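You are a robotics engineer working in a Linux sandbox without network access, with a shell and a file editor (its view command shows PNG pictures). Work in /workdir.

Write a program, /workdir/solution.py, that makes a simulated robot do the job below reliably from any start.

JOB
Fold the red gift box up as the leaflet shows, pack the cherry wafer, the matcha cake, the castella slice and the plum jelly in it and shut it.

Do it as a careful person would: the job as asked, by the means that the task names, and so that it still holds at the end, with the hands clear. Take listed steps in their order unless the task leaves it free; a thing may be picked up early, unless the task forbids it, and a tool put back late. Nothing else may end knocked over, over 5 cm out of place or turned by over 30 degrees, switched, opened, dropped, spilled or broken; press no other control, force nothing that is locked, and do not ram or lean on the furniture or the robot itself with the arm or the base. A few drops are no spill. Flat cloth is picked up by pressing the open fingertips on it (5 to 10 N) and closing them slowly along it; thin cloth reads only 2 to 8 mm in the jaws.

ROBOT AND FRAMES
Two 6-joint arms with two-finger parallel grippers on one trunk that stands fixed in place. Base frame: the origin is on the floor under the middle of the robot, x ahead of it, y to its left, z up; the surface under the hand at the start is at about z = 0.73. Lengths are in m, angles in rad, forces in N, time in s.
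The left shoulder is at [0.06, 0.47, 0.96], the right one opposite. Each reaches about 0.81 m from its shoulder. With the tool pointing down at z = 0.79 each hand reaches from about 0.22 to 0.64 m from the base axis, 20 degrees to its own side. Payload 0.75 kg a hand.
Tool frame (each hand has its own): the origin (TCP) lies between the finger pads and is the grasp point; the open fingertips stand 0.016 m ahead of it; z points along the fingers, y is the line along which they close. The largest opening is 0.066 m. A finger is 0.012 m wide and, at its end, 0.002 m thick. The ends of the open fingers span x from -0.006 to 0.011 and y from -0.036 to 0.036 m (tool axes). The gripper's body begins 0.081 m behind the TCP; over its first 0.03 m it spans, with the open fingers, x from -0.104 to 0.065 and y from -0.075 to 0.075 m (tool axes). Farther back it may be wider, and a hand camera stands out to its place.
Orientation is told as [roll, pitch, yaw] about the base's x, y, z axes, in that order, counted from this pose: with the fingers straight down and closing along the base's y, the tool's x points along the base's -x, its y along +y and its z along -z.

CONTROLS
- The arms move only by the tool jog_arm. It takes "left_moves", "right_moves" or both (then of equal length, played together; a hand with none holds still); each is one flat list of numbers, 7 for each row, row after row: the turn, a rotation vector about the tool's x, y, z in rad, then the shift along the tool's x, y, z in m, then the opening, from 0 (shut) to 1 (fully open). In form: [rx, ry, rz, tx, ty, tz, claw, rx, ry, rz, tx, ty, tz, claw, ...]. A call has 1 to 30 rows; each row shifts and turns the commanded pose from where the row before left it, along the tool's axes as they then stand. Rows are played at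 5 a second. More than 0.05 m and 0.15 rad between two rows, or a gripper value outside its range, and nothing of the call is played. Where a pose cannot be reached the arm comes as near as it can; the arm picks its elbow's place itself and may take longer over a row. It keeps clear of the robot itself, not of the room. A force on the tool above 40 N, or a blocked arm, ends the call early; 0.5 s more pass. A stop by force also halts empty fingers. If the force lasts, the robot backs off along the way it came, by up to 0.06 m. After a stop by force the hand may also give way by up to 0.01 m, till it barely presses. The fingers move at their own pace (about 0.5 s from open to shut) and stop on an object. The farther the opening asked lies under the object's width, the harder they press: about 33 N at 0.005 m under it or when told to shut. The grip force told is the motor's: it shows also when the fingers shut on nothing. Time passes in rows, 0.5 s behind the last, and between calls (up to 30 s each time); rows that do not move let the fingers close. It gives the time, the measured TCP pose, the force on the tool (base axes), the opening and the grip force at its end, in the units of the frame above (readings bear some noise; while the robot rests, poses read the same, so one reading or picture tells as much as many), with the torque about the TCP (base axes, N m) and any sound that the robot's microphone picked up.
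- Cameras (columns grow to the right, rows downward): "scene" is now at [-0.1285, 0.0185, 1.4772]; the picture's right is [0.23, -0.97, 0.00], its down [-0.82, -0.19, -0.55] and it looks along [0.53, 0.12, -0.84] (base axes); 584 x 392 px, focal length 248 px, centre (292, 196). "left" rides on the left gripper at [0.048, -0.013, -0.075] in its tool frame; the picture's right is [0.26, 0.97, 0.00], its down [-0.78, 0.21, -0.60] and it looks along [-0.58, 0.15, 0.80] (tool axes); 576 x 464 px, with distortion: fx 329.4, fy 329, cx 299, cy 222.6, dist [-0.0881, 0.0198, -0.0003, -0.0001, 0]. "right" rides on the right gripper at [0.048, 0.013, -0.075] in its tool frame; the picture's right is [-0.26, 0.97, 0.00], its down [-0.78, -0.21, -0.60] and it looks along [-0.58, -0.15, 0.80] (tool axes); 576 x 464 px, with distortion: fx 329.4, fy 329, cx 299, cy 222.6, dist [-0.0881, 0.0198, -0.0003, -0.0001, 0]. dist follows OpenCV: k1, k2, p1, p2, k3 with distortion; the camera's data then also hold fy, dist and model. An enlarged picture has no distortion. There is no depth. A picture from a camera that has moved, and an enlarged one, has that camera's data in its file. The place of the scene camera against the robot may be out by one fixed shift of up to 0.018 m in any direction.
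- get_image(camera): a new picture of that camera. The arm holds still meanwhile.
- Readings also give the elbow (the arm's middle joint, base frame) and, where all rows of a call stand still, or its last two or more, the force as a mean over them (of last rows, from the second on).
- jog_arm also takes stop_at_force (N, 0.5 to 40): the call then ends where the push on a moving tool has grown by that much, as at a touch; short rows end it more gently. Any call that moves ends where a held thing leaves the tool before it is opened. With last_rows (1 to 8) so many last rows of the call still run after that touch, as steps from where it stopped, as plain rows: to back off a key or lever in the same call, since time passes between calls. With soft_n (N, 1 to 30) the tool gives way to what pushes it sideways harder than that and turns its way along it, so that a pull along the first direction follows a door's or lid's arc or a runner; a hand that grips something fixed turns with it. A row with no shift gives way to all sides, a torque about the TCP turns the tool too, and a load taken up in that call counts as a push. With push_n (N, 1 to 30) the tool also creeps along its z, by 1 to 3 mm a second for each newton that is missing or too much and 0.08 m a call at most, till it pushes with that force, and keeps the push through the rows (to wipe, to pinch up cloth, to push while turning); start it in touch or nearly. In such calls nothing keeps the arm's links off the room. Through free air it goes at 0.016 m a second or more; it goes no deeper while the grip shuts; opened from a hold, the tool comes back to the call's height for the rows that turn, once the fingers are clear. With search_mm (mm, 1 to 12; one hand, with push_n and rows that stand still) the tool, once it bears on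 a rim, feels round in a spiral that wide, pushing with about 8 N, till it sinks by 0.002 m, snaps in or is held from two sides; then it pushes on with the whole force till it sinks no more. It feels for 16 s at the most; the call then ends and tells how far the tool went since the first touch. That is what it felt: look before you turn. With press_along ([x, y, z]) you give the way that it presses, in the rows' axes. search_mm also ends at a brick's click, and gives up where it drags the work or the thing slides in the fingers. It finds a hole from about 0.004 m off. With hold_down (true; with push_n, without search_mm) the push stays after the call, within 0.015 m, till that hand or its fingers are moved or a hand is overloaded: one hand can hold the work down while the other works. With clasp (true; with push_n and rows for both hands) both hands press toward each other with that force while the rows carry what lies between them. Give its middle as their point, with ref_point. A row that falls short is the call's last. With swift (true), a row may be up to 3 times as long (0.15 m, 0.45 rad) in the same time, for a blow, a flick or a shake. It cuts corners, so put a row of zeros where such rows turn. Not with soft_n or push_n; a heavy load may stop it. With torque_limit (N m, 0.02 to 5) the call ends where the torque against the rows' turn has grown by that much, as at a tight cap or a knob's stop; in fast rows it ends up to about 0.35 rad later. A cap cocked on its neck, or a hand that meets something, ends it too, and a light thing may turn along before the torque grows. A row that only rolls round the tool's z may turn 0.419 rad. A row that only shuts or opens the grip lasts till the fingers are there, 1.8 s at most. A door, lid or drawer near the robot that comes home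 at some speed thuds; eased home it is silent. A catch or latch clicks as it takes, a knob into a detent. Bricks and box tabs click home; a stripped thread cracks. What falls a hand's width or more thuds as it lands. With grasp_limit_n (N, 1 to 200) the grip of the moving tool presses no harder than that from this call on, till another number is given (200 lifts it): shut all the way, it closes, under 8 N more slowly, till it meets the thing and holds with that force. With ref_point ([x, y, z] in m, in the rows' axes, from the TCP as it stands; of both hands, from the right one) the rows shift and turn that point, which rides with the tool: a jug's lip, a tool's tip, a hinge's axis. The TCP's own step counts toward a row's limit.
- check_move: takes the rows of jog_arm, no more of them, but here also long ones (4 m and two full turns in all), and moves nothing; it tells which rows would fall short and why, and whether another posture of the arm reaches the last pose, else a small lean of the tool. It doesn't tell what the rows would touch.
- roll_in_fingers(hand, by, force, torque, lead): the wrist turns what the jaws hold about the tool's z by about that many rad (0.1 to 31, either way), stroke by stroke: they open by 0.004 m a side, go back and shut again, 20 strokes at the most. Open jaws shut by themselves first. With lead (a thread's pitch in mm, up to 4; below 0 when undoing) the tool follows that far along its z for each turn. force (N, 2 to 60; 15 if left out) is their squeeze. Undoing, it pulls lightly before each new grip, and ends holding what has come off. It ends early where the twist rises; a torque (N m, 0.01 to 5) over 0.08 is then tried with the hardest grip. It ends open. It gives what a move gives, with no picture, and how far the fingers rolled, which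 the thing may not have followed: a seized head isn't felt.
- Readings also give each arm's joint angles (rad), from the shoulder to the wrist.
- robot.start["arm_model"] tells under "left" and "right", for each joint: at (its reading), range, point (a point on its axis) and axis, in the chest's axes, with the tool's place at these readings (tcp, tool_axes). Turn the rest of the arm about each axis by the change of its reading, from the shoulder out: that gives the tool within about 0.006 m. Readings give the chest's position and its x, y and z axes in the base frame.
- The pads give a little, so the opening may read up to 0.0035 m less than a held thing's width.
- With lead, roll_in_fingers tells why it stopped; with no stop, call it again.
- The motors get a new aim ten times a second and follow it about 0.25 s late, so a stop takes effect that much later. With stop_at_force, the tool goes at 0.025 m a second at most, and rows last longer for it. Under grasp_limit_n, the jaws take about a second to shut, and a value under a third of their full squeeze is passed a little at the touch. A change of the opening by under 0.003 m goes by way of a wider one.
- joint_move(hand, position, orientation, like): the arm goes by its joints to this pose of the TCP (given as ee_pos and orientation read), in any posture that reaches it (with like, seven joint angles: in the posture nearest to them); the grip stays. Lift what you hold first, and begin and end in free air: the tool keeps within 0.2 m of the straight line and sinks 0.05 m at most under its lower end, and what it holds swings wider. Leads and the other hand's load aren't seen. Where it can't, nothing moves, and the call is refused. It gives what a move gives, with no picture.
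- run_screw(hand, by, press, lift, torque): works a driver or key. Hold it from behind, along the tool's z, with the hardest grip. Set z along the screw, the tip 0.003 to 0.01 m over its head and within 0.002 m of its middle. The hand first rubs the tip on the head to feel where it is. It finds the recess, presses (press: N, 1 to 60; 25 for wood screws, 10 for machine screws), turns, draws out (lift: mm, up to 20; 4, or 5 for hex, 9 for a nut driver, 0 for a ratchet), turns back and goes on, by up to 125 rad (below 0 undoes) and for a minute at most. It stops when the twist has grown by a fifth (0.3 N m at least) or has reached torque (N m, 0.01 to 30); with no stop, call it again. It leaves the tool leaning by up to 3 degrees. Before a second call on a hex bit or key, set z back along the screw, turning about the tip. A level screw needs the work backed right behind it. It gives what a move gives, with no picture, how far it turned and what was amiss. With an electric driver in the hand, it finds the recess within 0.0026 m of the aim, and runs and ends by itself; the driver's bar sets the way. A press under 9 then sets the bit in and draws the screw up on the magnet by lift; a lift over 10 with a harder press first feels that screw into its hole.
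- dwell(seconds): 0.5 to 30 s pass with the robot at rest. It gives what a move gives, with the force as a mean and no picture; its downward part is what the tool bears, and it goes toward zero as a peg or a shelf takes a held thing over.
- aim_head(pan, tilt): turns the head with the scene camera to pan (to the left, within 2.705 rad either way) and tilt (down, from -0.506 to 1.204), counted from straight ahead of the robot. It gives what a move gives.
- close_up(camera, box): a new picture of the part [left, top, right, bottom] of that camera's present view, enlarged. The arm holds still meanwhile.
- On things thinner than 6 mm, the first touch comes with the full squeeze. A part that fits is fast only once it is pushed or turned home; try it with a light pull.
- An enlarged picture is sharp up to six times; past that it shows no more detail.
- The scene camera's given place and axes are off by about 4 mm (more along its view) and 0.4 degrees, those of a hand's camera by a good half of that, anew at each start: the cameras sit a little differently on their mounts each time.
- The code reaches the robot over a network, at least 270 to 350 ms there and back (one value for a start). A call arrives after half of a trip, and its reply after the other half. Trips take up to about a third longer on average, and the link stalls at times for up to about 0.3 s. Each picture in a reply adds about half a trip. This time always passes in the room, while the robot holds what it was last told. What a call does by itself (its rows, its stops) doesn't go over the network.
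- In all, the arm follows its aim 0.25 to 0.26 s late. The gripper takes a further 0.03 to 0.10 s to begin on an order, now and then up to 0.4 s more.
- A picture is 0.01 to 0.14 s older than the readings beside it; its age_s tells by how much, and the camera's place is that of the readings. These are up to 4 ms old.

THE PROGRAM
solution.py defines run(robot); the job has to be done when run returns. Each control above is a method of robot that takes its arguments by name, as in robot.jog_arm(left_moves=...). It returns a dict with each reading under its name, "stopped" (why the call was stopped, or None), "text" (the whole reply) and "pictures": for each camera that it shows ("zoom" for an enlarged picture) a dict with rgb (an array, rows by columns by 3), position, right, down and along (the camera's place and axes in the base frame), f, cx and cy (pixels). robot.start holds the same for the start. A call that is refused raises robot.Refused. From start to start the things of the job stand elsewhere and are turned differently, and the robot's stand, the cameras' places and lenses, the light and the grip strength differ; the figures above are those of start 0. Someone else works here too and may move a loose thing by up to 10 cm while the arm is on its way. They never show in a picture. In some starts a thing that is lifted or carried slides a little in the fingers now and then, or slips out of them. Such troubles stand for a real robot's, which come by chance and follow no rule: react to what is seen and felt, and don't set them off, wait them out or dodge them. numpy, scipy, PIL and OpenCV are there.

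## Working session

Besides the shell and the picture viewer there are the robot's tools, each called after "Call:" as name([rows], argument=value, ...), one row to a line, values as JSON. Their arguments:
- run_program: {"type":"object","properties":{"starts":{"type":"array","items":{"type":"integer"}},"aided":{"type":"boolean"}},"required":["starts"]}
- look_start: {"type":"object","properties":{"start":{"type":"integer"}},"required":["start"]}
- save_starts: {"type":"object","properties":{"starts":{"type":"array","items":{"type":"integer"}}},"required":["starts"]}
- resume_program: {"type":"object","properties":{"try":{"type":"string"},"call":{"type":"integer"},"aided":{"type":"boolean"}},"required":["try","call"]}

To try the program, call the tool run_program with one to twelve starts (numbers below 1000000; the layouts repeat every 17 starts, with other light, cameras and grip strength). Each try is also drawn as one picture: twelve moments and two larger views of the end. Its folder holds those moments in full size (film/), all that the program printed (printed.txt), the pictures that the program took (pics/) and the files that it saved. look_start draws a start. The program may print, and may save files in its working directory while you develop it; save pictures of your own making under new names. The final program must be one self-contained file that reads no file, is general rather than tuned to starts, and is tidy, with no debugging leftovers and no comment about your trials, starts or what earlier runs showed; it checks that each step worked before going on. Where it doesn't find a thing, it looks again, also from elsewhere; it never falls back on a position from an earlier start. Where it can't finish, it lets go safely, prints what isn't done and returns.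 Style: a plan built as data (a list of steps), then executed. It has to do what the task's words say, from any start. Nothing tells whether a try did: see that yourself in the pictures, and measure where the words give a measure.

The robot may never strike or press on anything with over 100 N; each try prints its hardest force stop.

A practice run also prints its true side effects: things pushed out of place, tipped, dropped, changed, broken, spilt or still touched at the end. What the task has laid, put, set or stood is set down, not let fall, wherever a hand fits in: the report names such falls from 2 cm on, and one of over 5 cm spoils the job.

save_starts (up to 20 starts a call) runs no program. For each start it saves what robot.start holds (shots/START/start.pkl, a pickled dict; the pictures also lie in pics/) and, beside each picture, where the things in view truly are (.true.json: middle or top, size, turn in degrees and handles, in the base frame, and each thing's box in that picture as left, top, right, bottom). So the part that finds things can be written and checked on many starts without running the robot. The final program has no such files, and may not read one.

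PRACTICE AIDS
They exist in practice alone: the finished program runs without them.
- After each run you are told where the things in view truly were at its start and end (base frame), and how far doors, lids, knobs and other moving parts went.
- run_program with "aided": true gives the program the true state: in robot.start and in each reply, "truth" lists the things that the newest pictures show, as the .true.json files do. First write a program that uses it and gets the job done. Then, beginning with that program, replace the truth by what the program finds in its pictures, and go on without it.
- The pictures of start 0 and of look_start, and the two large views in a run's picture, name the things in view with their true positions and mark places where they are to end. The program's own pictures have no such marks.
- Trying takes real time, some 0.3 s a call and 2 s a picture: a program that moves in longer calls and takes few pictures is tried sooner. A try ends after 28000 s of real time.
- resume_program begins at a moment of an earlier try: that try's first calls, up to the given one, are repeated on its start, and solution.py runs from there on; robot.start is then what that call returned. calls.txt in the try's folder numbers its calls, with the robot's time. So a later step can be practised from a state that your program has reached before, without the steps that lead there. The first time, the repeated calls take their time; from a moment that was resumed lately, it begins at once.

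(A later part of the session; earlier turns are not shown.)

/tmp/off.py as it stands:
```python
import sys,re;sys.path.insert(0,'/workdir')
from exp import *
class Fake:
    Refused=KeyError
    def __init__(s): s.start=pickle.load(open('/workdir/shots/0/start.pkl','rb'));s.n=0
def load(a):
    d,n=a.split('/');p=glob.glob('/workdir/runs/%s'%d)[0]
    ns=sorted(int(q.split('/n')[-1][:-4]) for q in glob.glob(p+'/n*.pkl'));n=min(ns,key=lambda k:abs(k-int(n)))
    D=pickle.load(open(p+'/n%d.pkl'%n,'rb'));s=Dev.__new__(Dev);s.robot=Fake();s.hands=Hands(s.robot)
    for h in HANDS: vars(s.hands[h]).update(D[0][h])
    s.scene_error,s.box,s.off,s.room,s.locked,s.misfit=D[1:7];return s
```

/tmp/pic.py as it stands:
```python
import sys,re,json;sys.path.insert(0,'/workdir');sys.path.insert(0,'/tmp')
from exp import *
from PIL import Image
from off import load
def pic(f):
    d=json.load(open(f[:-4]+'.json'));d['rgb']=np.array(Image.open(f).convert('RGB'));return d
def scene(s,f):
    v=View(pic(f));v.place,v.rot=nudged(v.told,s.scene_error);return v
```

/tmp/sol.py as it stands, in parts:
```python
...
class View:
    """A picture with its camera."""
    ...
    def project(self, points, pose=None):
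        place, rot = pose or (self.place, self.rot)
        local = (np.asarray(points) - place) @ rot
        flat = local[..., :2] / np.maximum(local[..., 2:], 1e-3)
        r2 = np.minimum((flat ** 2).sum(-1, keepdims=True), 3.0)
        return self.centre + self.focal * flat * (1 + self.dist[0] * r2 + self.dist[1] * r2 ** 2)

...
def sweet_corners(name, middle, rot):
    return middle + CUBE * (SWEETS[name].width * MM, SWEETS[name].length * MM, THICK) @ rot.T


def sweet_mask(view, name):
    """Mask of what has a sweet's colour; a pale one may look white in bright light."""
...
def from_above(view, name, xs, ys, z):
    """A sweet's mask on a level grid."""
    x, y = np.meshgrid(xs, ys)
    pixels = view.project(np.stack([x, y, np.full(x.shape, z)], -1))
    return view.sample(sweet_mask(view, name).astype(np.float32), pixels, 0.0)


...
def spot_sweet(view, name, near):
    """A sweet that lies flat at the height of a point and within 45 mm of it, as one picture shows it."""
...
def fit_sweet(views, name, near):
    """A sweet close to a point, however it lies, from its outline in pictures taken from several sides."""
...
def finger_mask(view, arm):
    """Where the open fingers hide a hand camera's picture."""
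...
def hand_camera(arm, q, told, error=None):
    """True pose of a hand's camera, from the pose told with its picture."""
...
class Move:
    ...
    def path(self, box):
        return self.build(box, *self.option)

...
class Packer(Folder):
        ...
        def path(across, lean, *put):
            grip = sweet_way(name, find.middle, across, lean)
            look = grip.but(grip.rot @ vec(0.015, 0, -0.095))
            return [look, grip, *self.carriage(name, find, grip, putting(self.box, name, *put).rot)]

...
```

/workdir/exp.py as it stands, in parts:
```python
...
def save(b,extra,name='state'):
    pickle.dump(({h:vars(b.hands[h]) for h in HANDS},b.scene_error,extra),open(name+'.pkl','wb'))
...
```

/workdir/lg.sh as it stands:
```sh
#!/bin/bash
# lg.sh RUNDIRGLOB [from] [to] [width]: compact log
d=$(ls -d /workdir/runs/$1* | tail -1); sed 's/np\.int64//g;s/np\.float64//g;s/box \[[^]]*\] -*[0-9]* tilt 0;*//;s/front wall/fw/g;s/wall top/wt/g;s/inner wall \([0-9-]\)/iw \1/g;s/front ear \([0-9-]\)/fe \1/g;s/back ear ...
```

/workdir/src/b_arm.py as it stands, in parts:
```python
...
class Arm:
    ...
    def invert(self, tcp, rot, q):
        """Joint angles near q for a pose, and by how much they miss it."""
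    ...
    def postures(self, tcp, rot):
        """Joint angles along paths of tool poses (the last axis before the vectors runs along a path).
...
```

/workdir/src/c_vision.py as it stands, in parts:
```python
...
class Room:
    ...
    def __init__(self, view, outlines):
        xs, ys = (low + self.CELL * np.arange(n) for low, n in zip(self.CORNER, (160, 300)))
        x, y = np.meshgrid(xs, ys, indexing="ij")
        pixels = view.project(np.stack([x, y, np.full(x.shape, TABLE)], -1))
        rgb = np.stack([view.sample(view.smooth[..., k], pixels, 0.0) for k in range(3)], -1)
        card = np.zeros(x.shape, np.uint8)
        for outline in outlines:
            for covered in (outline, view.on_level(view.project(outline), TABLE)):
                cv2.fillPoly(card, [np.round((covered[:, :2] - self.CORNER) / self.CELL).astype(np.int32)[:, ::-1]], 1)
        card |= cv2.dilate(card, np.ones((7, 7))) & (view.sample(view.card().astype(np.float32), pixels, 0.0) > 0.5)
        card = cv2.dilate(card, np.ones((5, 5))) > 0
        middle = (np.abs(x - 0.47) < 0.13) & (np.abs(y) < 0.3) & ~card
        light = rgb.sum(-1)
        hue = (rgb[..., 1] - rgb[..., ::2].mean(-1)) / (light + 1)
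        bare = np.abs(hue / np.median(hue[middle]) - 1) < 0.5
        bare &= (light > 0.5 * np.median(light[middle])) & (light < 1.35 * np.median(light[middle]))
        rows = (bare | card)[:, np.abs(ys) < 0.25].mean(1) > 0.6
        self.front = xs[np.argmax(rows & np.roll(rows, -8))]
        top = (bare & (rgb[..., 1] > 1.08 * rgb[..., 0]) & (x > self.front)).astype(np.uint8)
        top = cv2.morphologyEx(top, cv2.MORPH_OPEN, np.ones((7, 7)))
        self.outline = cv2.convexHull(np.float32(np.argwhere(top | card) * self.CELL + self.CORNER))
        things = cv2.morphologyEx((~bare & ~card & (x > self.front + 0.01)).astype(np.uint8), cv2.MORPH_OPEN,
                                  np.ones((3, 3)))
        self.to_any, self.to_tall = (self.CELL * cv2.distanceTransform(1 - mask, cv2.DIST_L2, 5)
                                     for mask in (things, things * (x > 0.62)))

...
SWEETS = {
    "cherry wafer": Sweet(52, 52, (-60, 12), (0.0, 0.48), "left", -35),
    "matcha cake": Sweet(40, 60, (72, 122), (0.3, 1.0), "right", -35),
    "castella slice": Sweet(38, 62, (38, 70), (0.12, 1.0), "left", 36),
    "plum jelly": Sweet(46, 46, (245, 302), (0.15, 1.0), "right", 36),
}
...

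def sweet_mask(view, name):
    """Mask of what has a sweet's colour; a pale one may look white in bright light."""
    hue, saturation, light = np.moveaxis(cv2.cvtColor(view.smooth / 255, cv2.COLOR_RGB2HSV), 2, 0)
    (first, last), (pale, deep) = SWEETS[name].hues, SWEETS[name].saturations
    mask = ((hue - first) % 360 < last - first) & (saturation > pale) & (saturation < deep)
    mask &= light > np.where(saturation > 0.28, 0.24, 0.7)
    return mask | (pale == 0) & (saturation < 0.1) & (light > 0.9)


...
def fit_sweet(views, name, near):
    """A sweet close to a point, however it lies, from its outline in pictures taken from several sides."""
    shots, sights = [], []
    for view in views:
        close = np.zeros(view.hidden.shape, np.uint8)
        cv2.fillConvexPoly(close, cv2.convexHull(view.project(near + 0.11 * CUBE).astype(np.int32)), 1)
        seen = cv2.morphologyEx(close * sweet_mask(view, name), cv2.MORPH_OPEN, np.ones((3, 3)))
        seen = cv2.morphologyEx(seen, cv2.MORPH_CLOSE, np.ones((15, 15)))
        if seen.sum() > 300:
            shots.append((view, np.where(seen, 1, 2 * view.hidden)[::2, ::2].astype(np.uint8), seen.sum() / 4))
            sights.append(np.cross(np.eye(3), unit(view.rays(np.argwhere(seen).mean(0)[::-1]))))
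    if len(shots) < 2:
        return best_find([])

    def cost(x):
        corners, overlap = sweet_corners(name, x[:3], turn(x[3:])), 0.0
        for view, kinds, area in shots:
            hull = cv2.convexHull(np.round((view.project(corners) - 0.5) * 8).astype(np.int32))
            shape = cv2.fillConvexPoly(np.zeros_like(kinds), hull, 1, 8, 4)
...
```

View /workdir/pics/s.png

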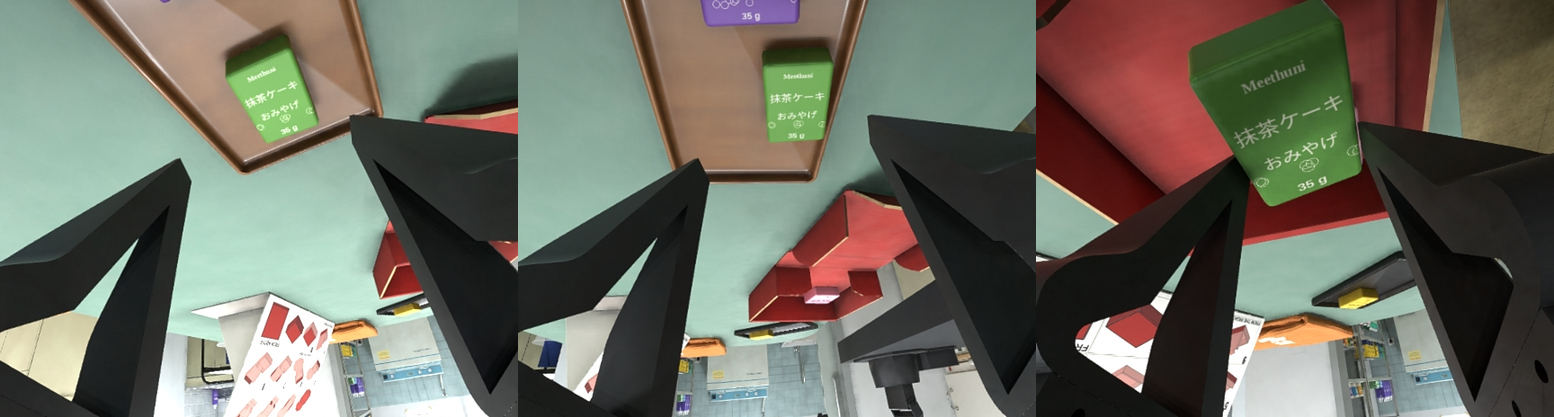

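```bash
cd /workdir && ./lg.sh 080_start41 155 166 150; cat > /tmp/a3.py <<'E'
from pic import *
def hview(s,f,h):
    v=View(pic(f));arm=s.hands[h]
    import itertools
    best=None
    tool=v.told[1]@arm.mount[1].T;tcp=v.told[0]-tool@arm.mount[0]
    return v,tcp,tool
s=load('080_start41/522');print('off',s.off)
arm=s.hands['right'];print(arm.error*1e3, arm.q)
for f,near in (('548',(0.44,-0.31)),('574',(0.44,-0.32))):
    v,tcp,tool=hview(s,'/workdir/runs/080_start41/pics/%s_right.png'%f,'right')
    qs,st=arm.postures(tcp[None],tool[None])
    for q0 in qs[:,0]:
        q=arm.invert(tcp,tool,q0)[0]
        v.place,v.rot=hand_camera(arm,q,v.told);arm.q=q;v.hidden=finger_mask(v,arm)
        fd=spot_sweet(v,'matcha cake',vec(*near,LYING))
        print(f,np.round(q,2),round(fd.score,2),fd.middle,np.degrees(np.arctan2(fd.rot[1,0],fd.rot[0,0])))
E
cd /tmp && python3 a3.py; python3 - <<'E'
import json,glob
f=glob.glob('/workdir/shots/7/**/*scene.true.json',recursive=True)[0]
J=json.load(open(f))
for t in J if isinstance(J,list) else J['things']:
    if 'gift box ' not in t['name']: print({k:v for k,v in t.items() if k!='box'})
E
```

```text
LOC [ 415. -129. 17.] mis 0.001 err [0.4 0.8 0. ] wt 92-6 iw 87+7 *flap 51+2
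== pack the cherry wafer 1366 #472 wt 92.2; iw 87; lid flap 50.8 
 staged 0.0 [('l', 1, 0)]
 sweet cherry wafer 0.77 0.85 [-1. -3. 0.]
grip 1393 #485 l lag [-4.5 -0.1 -3.2] w51.2 cherry [0.345, 0.447, 0.743] -55 tilt 0; wt 92.2; iw 87; lid flap 50.8 
leg 1397 #486 l lag [-4.6 0.8 -3.1] w51.2 cherry [0.386, 0.171, 0.807] -18 tilt 0; wt 92.2; iw 87 
 held 0.41 [ 1. -0. 0.]
leg 1400 #488 l lag [-4.7 0.3 -0.3] w51.2 cherry [0.385, 0.171, 0.742] -18 tilt 0; iw 87; wt 92.1 
LOC [ 414. -130. 16.] mis 0.000 err [ 0.3 0.6 -0.1] wt 92-6 iw 87+7
 packed? cherry wafer 0.74 [ 1. -2. 0.]
== pack the matcha cake 1410 #493 cherry [0.384, 0.172, 0.742] -17 tilt 0; wt 92.1; iw 87.1; Rside 89.8; Rbe 92.3 
 place 3.5 -> 0.1 [ 0.36 -0.08 15.001]
off [ 0.0014  0.0001 -0.0048  0.4539  0.1471]
[ -7.3474  -1.528   -3.6357  11.3882 -19.2767 -12.2394  -5.8327  -0.2571  -0.462   -0.4331   0.1091   1.1282  -4.2042   1.0791   0.0895  -0.8974   3.4181] [ 0.2394  0.6922  1.6324  0.4736  0.7845 -1.5831]
548 [ 0.17  0.35  1.88  0.43  0.85 -1.47] 0.91 [ 0.465  -0.293   0.7435] -3.0000000000000004
548 [ 0.17  0.35  1.88 -2.71 -0.85  1.67] 0.91 [ 0.453  -0.292   0.7435] 0.0
574 [ 0.1   0.44  1.74  0.37  1.11 -2.02] 0.83 [ 0.439  -0.323   0.7435] 5.000000000000001
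574 [ 0.1   0.44  1.74 -2.77 -1.11  1.12] 0.86 [ 0.426  -0.316   0.7435] 6.000000000000001
{'name': 'red gift box', 'centre': [0.454, 0.147, 0.731], 'size': [0.183, 0.163, 0.003], 'yaw': -176.0, 'tilt': 0, 'foot_top_z': [0.73, 0.733]}
{'name': 'cherry wafer', 'centre': [0.346, 0.446, 0.743], 'size': [0.052, 0.052, 0.019], 'yaw': -55.0, 'tilt': 0, 'foot_top_z': [0.734, 0.753]}
{'name': 'matcha cake', 'centre': [0.466, -0.293, 0.743], 'size': [0.04, 0.06, 0.019], 'yaw': 177.0, 'tilt': 0, 'foot_top_z': [0.734, 0.753]}
{'name': 'castella slice', 'centre': [0.431, 0.498, 0.743], 'size': [0.038, 0.062, 0.019], 'yaw': -60.0, 'tilt': 0, 'foot_top_z': [0.734, 0.753]}
{'name': 'plum jelly', 'centre': [0.468, -0.393, 0.743], 'size': [0.046, 0.046, 0.019], 'yaw': -174.0, 'tilt': 0, 'foot_top_z': [0.734, 0.753]}
```

```bash
cd /workdir && ls runs/080*/s*.pkl; cat > /tmp/a4.py <<'E'
from pic import *
ims=[]
for f in ['080_start37/s595.pkl']+sorted(x[14:] for x in glob.glob('/workdir/runs/080_start37/s*.pkl'))[1:3]+sorted(x[14:] for x in glob.glob('/workdir/runs/080_start39/s*.pkl')):
    if not glob.glob('/workdir/runs/'+f): f=sorted(x[14:] for x in glob.glob('/workdir/runs/080_start37/s*.pkl'))[0]
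    views,name,aim,T=pickle.load(open('/workdir/runs/'+f,'rb'))
    fit=fit_sweet(views,name,aim);t=[t for t in T if t['name']==name]
    print(f,fit.score,fit.middle,fit.rot[2],t and {k:t[0][k] for k in ('centre','yaw','tilt')})
    row=[]
    for v in views:
        im=v.rgb.copy();m=sweet_mask(v,name);im[v.hidden]=im[v.hidden]//2+(0,0,100)
        cv2.drawContours(im,cv2.findContours(m.astype(np.uint8),1,1)[0],-1,(255,0,255),1)
        cv2.polylines(im,[cv2.convexHull(v.project(sweet_corners(name,fit.middle,fit.rot)).astype(np.int32))],True,(0,255,255),1)
        row.append(im[:330,100:500])
    ims.append(np.hstack(row))
Image.fromarray(np.vstack(ims[:4])).save('/workdir/pics/s.png')
E
cd /tmp && python3 a4.py
```

```text
runs/080_start37/s596.pkl
runs/080_start37/s636.pkl
runs/080_start37/s675.pkl
runs/080_start37/s713.pkl
runs/080_start37/s751.pkl
runs/080_start37/s791.pkl
080_start37/s596.pkl 0.6292143253553193 [ 0.4591 -0.0028  0.7589] [-0.8706 -0.1527  0.4676] {'centre': [0.45, -0.003, 0.752], 'yaw': -46.0, 'tilt': 90}
080_start37/s636.pkl 0.673271706165119 [ 0.4613 -0.0018  0.7551] [-0.8994 -0.1135  0.4222] {'centre': [0.451, -0.003, 0.752], 'yaw': -84.0, 'tilt': 90}
080_start37/s675.pkl 0.6940206074377709 [ 0.4415 -0.0015  0.7534] [-0.8511  0.0201  0.5246] {'centre': [0.43, -0.006, 0.752], 'yaw': -80.0, 'tilt': 90}
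```

View /workdir/pics/s.png

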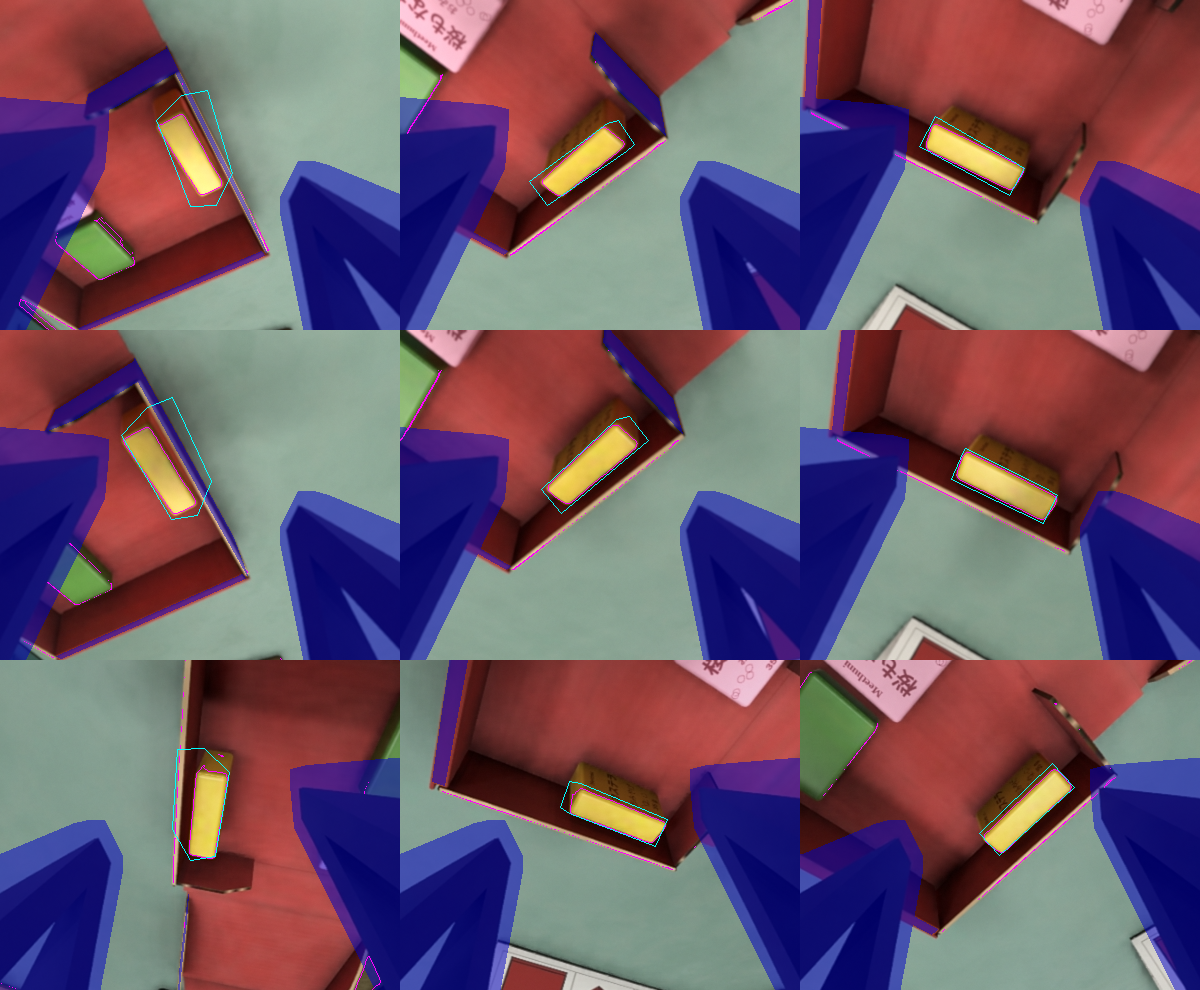

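```bash
cd /workdir/src && cp -r /workdir/src /tmp/src_080 && cat > /tmp/e1.py <<'E'
import sys;sys.path.insert(0,'/tmp');from sub import sub
sub('c_vision.py','''def sweet_mask(view, name):
    """Mask of what has a sweet's colour; a pale one may look white in bright light."""
    hue, saturation, light = np.moveaxis(cv2.cvtColor(view.smooth / 255, cv2.COLOR_RGB2HSV), 2, 0)
    (first, last), (pale, deep) = SWEETS[name].hues, SWEETS[name].saturations
    mask = ((hue - first) % 360 < last - first) & (saturation > pale) & (saturation < deep)
    mask &= light > np.where(saturation > 0.28, 0.24, 0.7)
''','''def sweet_mask(view, name, slack=0):
    """Mask of what has a sweet's colour, give or take some degrees of hue; a pale sweet may look white."""
    hue, saturation, light = np.moveaxis(cv2.cvtColor(view.smooth / 255, cv2.COLOR_RGB2HSV), 2, 0)
    (first, last), (pale, deep) = SWEETS[name].hues + vec(-slack, slack), SWEETS[name].saturations
    mask = ((hue - first) % 360 < last - first) & (saturation > pale) & (saturation < deep)
    mask &= light > np.where(saturation > 0.28, 0.12 if slack else 0.24, 0.7)
''')
sub('c_vision.py','''            shots.append((view, np.where(seen, 1, 2 * view.hidden)[::2, ::2].astype(np.uint8), seen.sum() / 4))
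''','''            unsure = view.hidden | sweet_mask(view, name, 18)       # its shaded faces take on the colours round it
            shots.append((view, np.where(seen, 1, 2 * unsure)[::2, ::2].astype(np.uint8), seen.sum() / 4))
''')
sub('c_vision.py','''        top = (bare & (rgb[..., 1] > 1.08 * rgb[..., 0]) & (x > self.front)).astype(np.uint8)
''','''        tint = rgb[..., 1] / (rgb[..., 0] + 1)
        top = (bare & (tint > 0.9 * np.median(tint[middle])) & (x > self.front)).astype(np.uint8)
''')
E
python3 /tmp/e1.py; cd /tmp; sed -i 's/\[1:3\]/[1:6]/' a4.py; python3 a4.py; ls /workdir/runs/07[5-9]*/s*.pkl 2>/dev/null | head; cp /workdir/pics/s.png /workdir/pics/s1.png; python3 /tmp/rm2.py 080 >/dev/null; python3 -c "
from PIL import Image
a=Image.open('/workdir/pics/s1.png').resize((720,792));b=Image.open('/workdir/pics/s.png').resize((1114,792));c=Image.new('RGB',(1834,792));c.paste(a,(0,0));c.paste(b,(720,0));c.save('/workdir/pics/s.png')"
```

```text
080_start37/s596.pkl 0.7284764933794501 [ 0.4531 -0.0028  0.7599] [-0.9426 -0.1678  0.2887] {'centre': [0.45, -0.003, 0.752], 'yaw': -46.0, 'tilt': 90}
080_start37/s636.pkl 0.8224333660602074 [ 0.4563 -0.0008  0.7521] [-0.9886 -0.05    0.1422] {'centre': [0.451, -0.003, 0.752], 'yaw': -84.0, 'tilt': 90}
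080_start37/s675.pkl 0.9450985549248725 [ 0.4355 -0.0025  0.7504] [-0.991   0.0074  0.1335] {'centre': [0.43, -0.006, 0.752], 'yaw': -80.0, 'tilt': 90}
080_start37/s713.pkl 0.9340318627121151 [ 0.4316 -0.005   0.7515] [-0.9927  0.0274  0.1173] {'centre': [0.427, -0.007, 0.752], 'yaw': -80.0, 'tilt': 90}
080_start37/s751.pkl 0.9450920078510893 [ 0.428  -0.0042  0.7512] [-0.9927  0.0274  0.1173] {'centre': [0.424, -0.008, 0.752], 'yaw': -80.0, 'tilt': 90}
080_start37/s791.pkl 0.7891124983617073 [ 0.4258 -0.0016  0.7512] [-0.9973 -0.0059  0.0734] {'centre': [0.422, -0.003, 0.752], 'yaw': -42.0, 'tilt': 90}
```

View /workdir/pics/s.png

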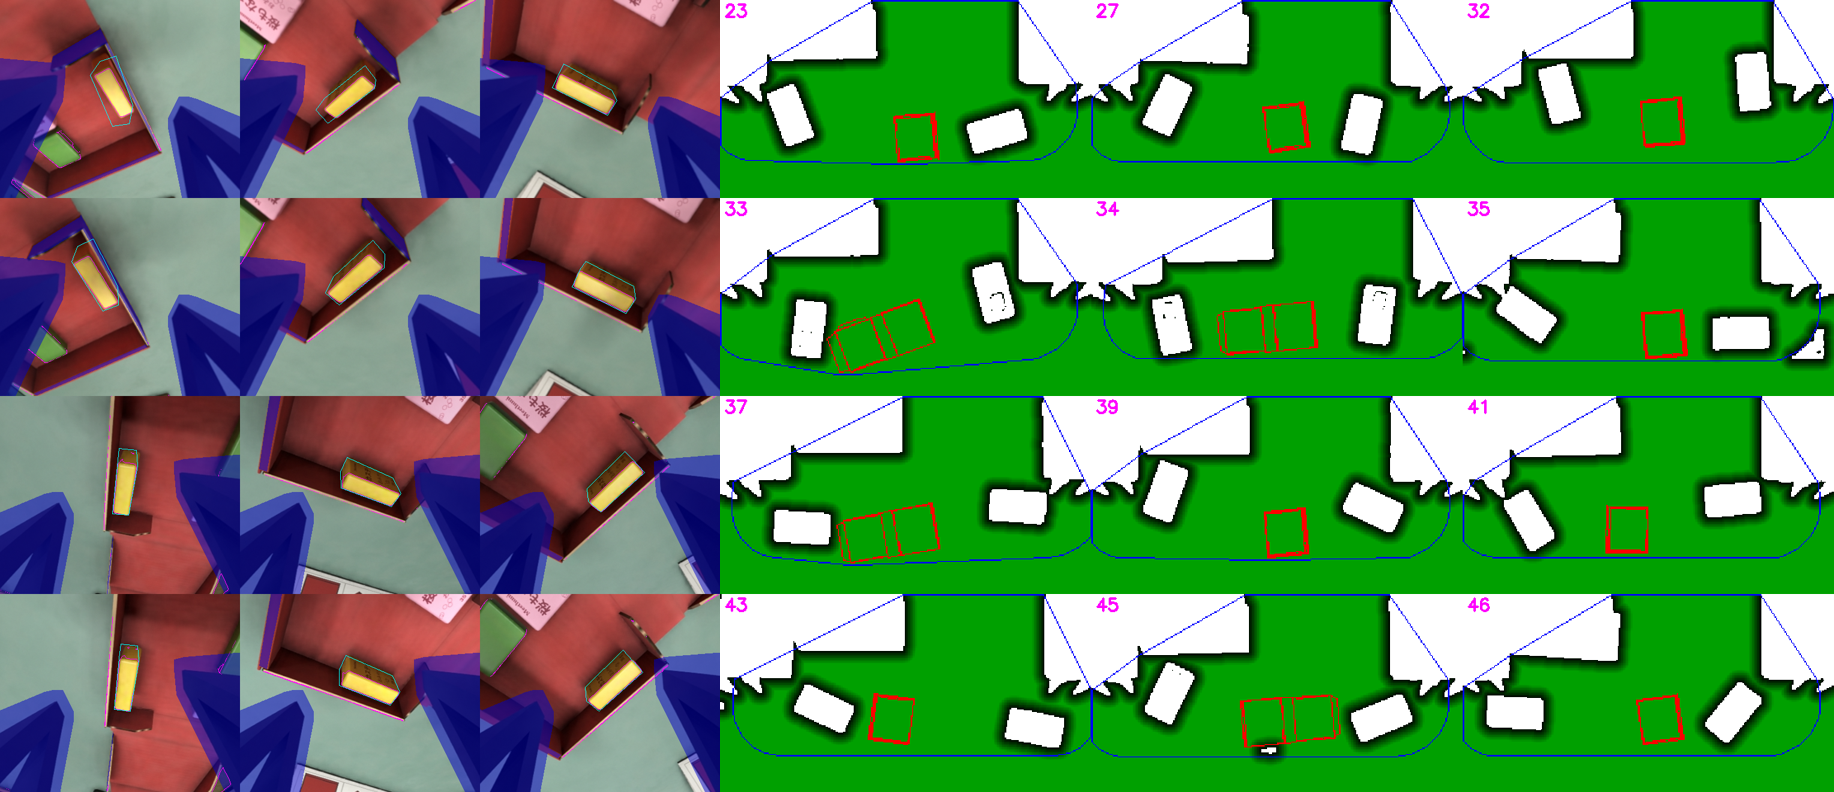

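```bash
cd /workdir && ls runs/080_start45/pics/*.png | tail -14; ./lg.sh 080_start39 228 256 210; ls runs/080_start39/film | tail -3; ls runs/080_start39/pics/*zoom.png | tail -4
```

```text
runs/080_start45/pics/661_left.png
runs/080_start45/pics/664_right.png
runs/080_start45/pics/666_right.png
runs/080_start45/pics/668_scene.png
runs/080_start45/pics/669_zoom.png
runs/080_start45/pics/670_zoom.png
runs/080_start45/pics/671_scene.png
runs/080_start45/pics/673_left.png
runs/080_start45/pics/675_left.png
runs/080_start45/pics/678_right.png
runs/080_start45/pics/680_right.png
runs/080_start45/pics/682_scene.png
runs/080_start45/pics/683_zoom.png
runs/080_start45/pics/684_zoom.png
== pack the plum jelly 1711 #662 plum j [0.316, -0.027, 0.761] -175 tilt 28; Rwing 97.4; wt 93.3; iw 85.8 
 staged 0.0 [('r', -1, -20)]
 sweet plum jelly 0.78 0.87 [-18. -3. 0.]
 sweet plum jelly 0.87 0.87 [2. 1. 0.]
grip 1738 #677 r lag [1.6 0.3 1.1] w45.1 plum j [0.318, -0.027, 0.76] -175 tilt 26; iw 85.8; wt 93.3 
leg 1742 #678 r lag [ 0.1 -1.1 -4.6] w45.1 plum j [0.381, -0.063, 0.822] -175 tilt 26; wt 93.3; iw 85.8; Rwing 97.4 
 held 0.79 [ 2. -3. 0.]
leg 1745 #680 r lag [ 0.7 -1.1 -0.8] w45.1 plum j [0.381, -0.06, 0.758] -175 tilt 26; iw 85.8; wt 93.3; Rwing 97.4 
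LOC [338. -36. 5.] mis 0.001 err [-0.9 -0.1 -0.1] wt 93-7 iw 86+8
 packed? plum jelly 0.72 [3. 9. 0.]
== raise the back wall 1754 #685 plum j [0.38, -0.057, 0.742] -176 tilt 0; wt 93.3; iw 85.8 
 staged 0.0 [('r', 'far side', -30, -1, -15), ('l', -30, 1, -20)]
held 1782 #694 r lag [ 3.7 -5.2 -1.1] w1.9 l lag [ 2.8 3.2 -1.7] w66.0 plum j [0.385, -0.062, 0.742] -176 tilt 0; lid 13.4; wt 93.2; iw 85.9; back wall 90.6 
LOC [342. -41. 5.] mis 0.002 err [-1.5 0.6 -0.1] wt 93-7 iw 86+8 *bw 39-1 *lid 0+2
== shut the lid 1797 #701 plum j [0.385, -0.062, 0.742] -176 tilt 0; Rwing 97.3; wt 93.2; iw 85.9 
 place 3.6 -> 3.2 [ 0.36 -0.04 -5. ]
 staged 3.6 [('l', 1, 0), ('r', 1, -20)]
astride 1819 #706 l lag [ 0.7 -0.7 1. ] w63.5 plum j [0.385, -0.061, 0.742] -176 tilt 0; iw 85.9; wt 93.2; back wall 90.6; lid 59.4; Lbe 92; Rwing 97.3 
flap 1825 #707 l lag [-0.1 -0.9 -1.1] w63.2 r lag [ 0.2 1.3 -2.3] w0.0 plum j [0.385, -0.061, 0.742] -176 tilt 0; lid flap 52.4; back wall 90.6; wt 93.2; lid 68.9; Lbe 92; iw 86; Rwing 97.3 
tuck 1826 #708 l lag [-2.6 1.1 -2.7] w63.2 r lag [-0.4 0.9 -3.5] w0.0 plum j [0.385, -0.061, 0.742] -176 tilt 0; lid flap 59.5; back wall 87.8; wt 93.2; lid 73.2; iw 86; Lbe 92; Rwing 97.3 
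tuck 1827 #709 l lag [-2.4 1.4 -3.1] w63.3 r lag [-0.4 2.1 -1.5] w0.0 plum j [0.385, -0.061, 0.742] -176 tilt 0; lid flap 73.2; back wall 86.3; wt 93.2; lid 74.1; iw 86; Lbe 92; Rwing 97.3 
tuck 1828 #710 l lag [-2.5 1.6 -3.2] w63.9 r lag [-0.2 3.7 -0.2] w0.0 plum j [0.385, -0.061, 0.742] -176 tilt 0; lid flap 90.8; wt 93.2; back wall 85.5; lid 74.4; iw 86; Lbe 92; Rwing 97.3 
tuck 1829 #711 l lag [-2.4 1.6 -3.3] w63.8 r lag [0. 6.4 2.4] w0.0 plum j [0.385, -0.061, 0.742] -175 tilt 0; lid flap 110.7; wt 93.2; back wall 85.1; lid 73.9; iw 86; Lbe 89.3; Rbe 89.9; Rwing 97.3 
tuck 1830 #712 l lag [-0.3 3.7 -2.1] w63.1 r lag [0.7 8.8 2.4] w0.0 plum j [0.386, -0.06, 0.742] -175 tilt 0; lid flap 112.8; wt 93.2; back wall 85.9; iw 86; lid 77.3; Rbe 89.4; Lbe 89.3; Rwing 97.2 
tuck 1832 #713 l lag [ 0.3 3.4 -1.6] w63.0 r lag [0.2 9. 3.4] w0.0 plum j [0.386, -0.06, 0.742] -175 tilt 0; wt 93.2; lid flap 114; iw 86; back wall 86.4; lid 82.3; Rbe 89.4; Lbe 89.3; Rwing 97.2 
off 1834 #715 l lag [ 0.7 2.2 -2. ] w62.9 r lag [ 1.3 0.9 -0.8] w0.0 plum j [0.386, -0.06, 0.742] -175 tilt 0; wt 93.2; lid flap 93.2; back wall 88.6; lid 84.1; iw 86; Rbe 89.6; Lbe 89.6; Rwing 97.2 
down 1843 #720 l lag [1.2 1.5 5.6] w62.7 plum j [0.387, -0.061, 0.742] -175 tilt 0; back wall 90.6; lid 84.9; Rbe 90.1; Lbe 90.1; Rwing 97.2; lid flap 94.2; wt 93.2 
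LOC [346. -41. 6.] mis 0.001 err [ 0.2 -1.2 -0.3] wt 93-7 iw 86+8 *bw 87-1 *lid 88+1 nbe 90+6
END cpu 223 1850 #725 plum j [0.387, -0.061, 0.742] -175 tilt 0; wt 93.2; lid flap 90.4; iw 86; Lwing 97; Lside 89.7; lid 87.6 
09_1627s.png
10_1754s.png
11_1852s.png
runs/080_start39/pics/733_zoom.png
runs/080_start39/pics/747_zoom.png
runs/080_start39/pics/749_zoom.png
runs/080_start39/pics/771_zoom.png
```

```bash
cd /workdir && python3 dev.py 3 1.0 runs/080_start39/pics/747_zoom.png runs/080_start39/pics/771_zoom.png runs/080_start45/pics/683_zoom.png; for r in 23 27 32 35 41 43 46; do echo "-- $r"; ./lg.sh 080_start$r 1 999 250 | grep -E "^(off|down 1[0-9][0-9][0-9]|END)" | sed 's/plum j \[[^]]*\] -*[0-9]* tilt 0;//;s/r lag.*w0.0//' | cut -c1-190; ./lg.sh 080_start$r | grep LOC | tail -1; done
```

```text
-- 23
off 1532 #563 l lag [-1.3 3.4 -4.2] w62.0   wt 93.3; back wall 87; lid flap 90.2; lid 87.9; iw 85.8; Lbe 89.4 
down 1542 #568 l lag [-0.7 1.8 -1.9] w61.9  back wall 90.5; lid 91.9; Lbe 90; Lside 89.9; Rside 90; lid flap 88.4; wt 93.3 
END cpu 204 1549 #573  wt 93.3; iw 85.9; lid flap 84.8 
LOC [343. -45. 5.] mis 0.000 err [ 0.5 -0.7 -0. ] wt 93-7 iw 86+8 *bw 88-0 *lid 95+1
-- 27
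off 1659 #599 l lag [-0.6 0.5 -2.9] w62.7   wt 90.7; lid flap 92.9; back wall 89; iw 88.5; lid 85.3; Lwing 97.5 
down 1668 #604 l lag [-0.2 1.8 -1.3] w62.6  back wall 89.8; lid 92.7; Rbe 92.4; lid flap 87.4; wt 90.7 
END cpu 197 1675 #609  wt 90.7; iw 88.5; lid flap 85.7; Lside 89.7 
LOC [385. -40. 8.] mis 0.000 err [ 0.2 0.2 -0.1] iw 88+6 *bw 88-0 *lid 94+1
-- 32
off 1789 #636 l lag [ 1.4 5. -1.7] w62.8 r lag [-1.2 -1. -0.9] w0.1  wt 90.3; back wall 86.8; lid flap 91; lid 85.9; iw 88.8; Rbe 89.4 
down 1797 #641 l lag [ 1.7 4.7 -1.8] w62.9  back wall 89.6; lid 92.9; Rbe 89.6; Lwing 90.6; Lside 89.6; lid flap 87.1; wt 90.3 
END cpu 234 1805 #646  wt 90.3; iw 88.9; lid flap 84.8; Lside 89.6; Lwing 90.6 
LOC [407. -60. 5.] mis 0.002 err [3.5 0.7 0.1] iw 89+5 *bw 88+2 *lid 95+1 ns 90-6 fs 90+5
-- 35
off 1724 #628 l lag [ 0.3 1.6 -2.2] w63.7   wt 89.2; back wall 86.8; lid flap 90.9; lid 86.4; iw 89.9; Rbe 89.3; Lwing 97.5 
down 1734 #633 l lag [ 0.6 2.8 -1.8] w64.0  back wall 87.7; lid 94.7; Rbe 89.7; Lwing 97.3; Lside 89.7; lid flap 85; iw 90 
END cpu 213 1741 #638  wt 89.2; iw 90; lid flap 84.8; Lside 89.7; lid 94.9; Lwing 97.3 
LOC [349. -68. 5.] mis 0.000 err [ 1.1 -0.2 0.1] *bw 88-1 *lid 95+2 fbe 90-7
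-- 41
off 1778 #651 r lag [ 1.4 2.2 -1.5] w62.3 l lag [-1.7 -2.3 -4. ] w0.1  wt 92.1; lid flap 91.4; back wall 86.6; iw 87.1; lid 84.2; Lbe 89.3; Rbe 89.3 
down 1787 #656 r lag [ 1.4 3.5 -3.1] w62.2  back wall 87.5; lid 94.8; Lbe 89.4; Rbe 89.4; lid flap 84.8; wt 92.1 
END cpu 237 1795 #661  wt 92.1; iw 87.1; lid flap 84.8; Rside 89.7; Lside 89.7 
LOC [359. -84. 1.] mis 0.000 err [0.8 0.5 0.1] wt 92-6 iw 87+7 *bw 88-1 *lid 95+1 nbe 89+5
-- 43
off 1570 #559   wt 90.6; back wall 86.9; lid flap 91; lid 86.1; iw 88.6; Lbe 89.4 
down 1580 #564 r lag [ 1.8 4.4 -2.8] w62.2  back wall 88; lid 94.5; Lbe 89.4; Rbe 90.1; Lside 89.7; Rside 89.7; lid flap 85.2; wt 90.5 
END cpu 206 1587 #569  wt 90.5; iw 88.7; lid flap 84.7; Rside 89.7 
LOC [395. -56. 7.] mis 0.002 err [4.5 1.6 0.1] iw 89+5 *bw 88+2 *lid 95+0 ns 90-6 fs 90+5 fbe 89-5
-- 46
off 1500 #556 l lag [-0.3 1.6 -0.9] w63.9 r lag [ 1.3 -0.3 -0.2] w0.3  wt 93.7; lid flap 95.1; back wall 89.8; lid 81.9; iw 85.5; Rbe 91.5; Lwing 96.4 
down 1508 #561 l lag [-0.3 2.8 -1.8] w63.6  back wall 90.6; lid 91.9; Rbe 91.5; Lwing 96.4; lid flap 88.5; wt 93.7 
END cpu 209 1515 #566  wt 93.7; iw 85.5; Lwing 96.4 
LOC [391. -51. 7.] mis 0.001 err [-1. 0.3 -0.1] wt 94-8 iw 86+8 *bw 88+1 *lid 93+0 fbe 91-7
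```

View /workdir/pics/s.png

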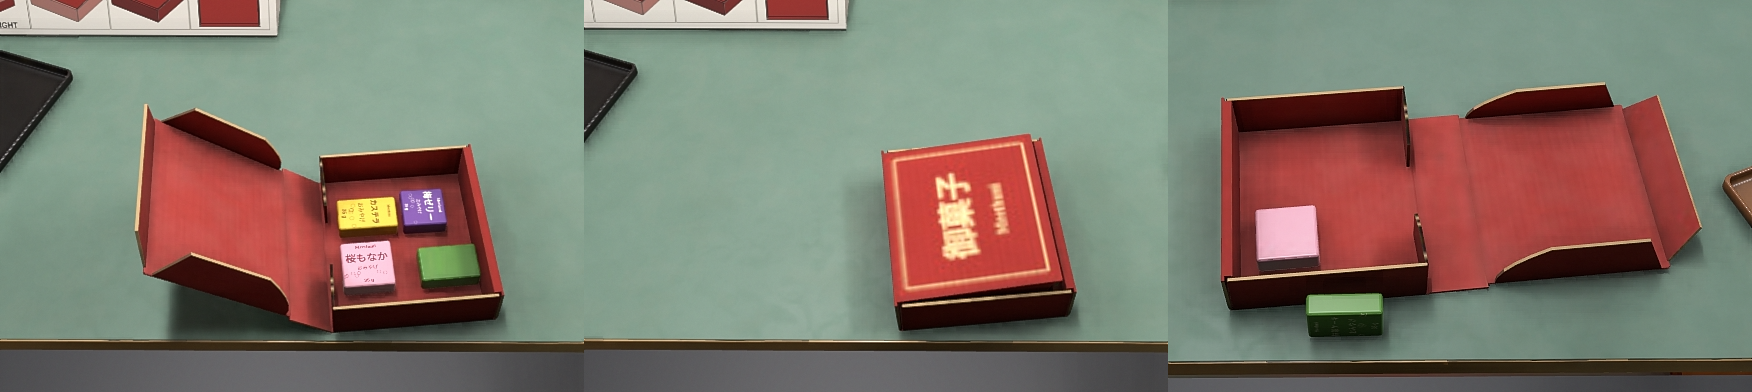

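```bash
cat > /tmp/a5.py <<'E'
from pic import *
s=load('080_start45/640');v=scene(s,'/workdir/runs/080_start45/pics/671_scene.png');name='matcha cake'
xs, ys = np.arange(0.18, 0.74, 4 * MM), np.arange(-0.74, 0.74, 4 * MM)
seen = from_above(v, name, xs, ys, LYING + THICK / 2)
blob = cv2.GaussianBlur(seen, (0, 0), 3) - 1.5 * cv2.blur(seen, (29, 29))
peaks = np.argwhere((blob >= cv2.dilate(blob, np.ones((15, 15)))) & (blob > 0.05))
for r,c in peaks: print(xs[c],ys[r],blob[r,c],cv2.pointPolygonTest(s.room.outline,(xs[c],ys[r]),True))
z=scene(s,'/workdir/runs/080_start45/pics/683_zoom.png')
print(spot_sweet(z,name,vec(0.27,0.034,LYING)))
hsv=cv2.cvtColor(z.smooth/255,cv2.COLOR_RGB2HSV);print(hsv[296:338:4,180])
E
cd /tmp; python3 a5.py
```

```text
0.2720000000000001 0.01600000000000068 0.10710743 0.032000020146369934
0.2760000000000001 0.05200000000000071 0.10154551 0.035999998450279236
Find(score=0.22689832746982574, middle=array([0.273 , 0.033 , 0.7435]), rot=array([[ 0.9336, -0.3584,  0.    ],
       [ 0.3584,  0.9336,  0.    ],
       [ 0.    ,  0.    ,  1.    ]]))
[[101.2856   0.3499   0.6544]
 [101.3914   0.289    0.6985]
 [101.338    0.2863   0.7056]
 [101.9971   0.2904   0.7147]
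 [ 99.6297   0.4023   0.5652]
 [ 97.7427   0.8007   0.1323]
 [ 95.378    0.6089   0.1352]
 [ 96.2603   0.5652   0.14  ]
 [ 98.3651   0.614    0.1211]
 [ 96.7495   0.6771   0.0981]
 [124.0112   0.2105   0.1486]]
```

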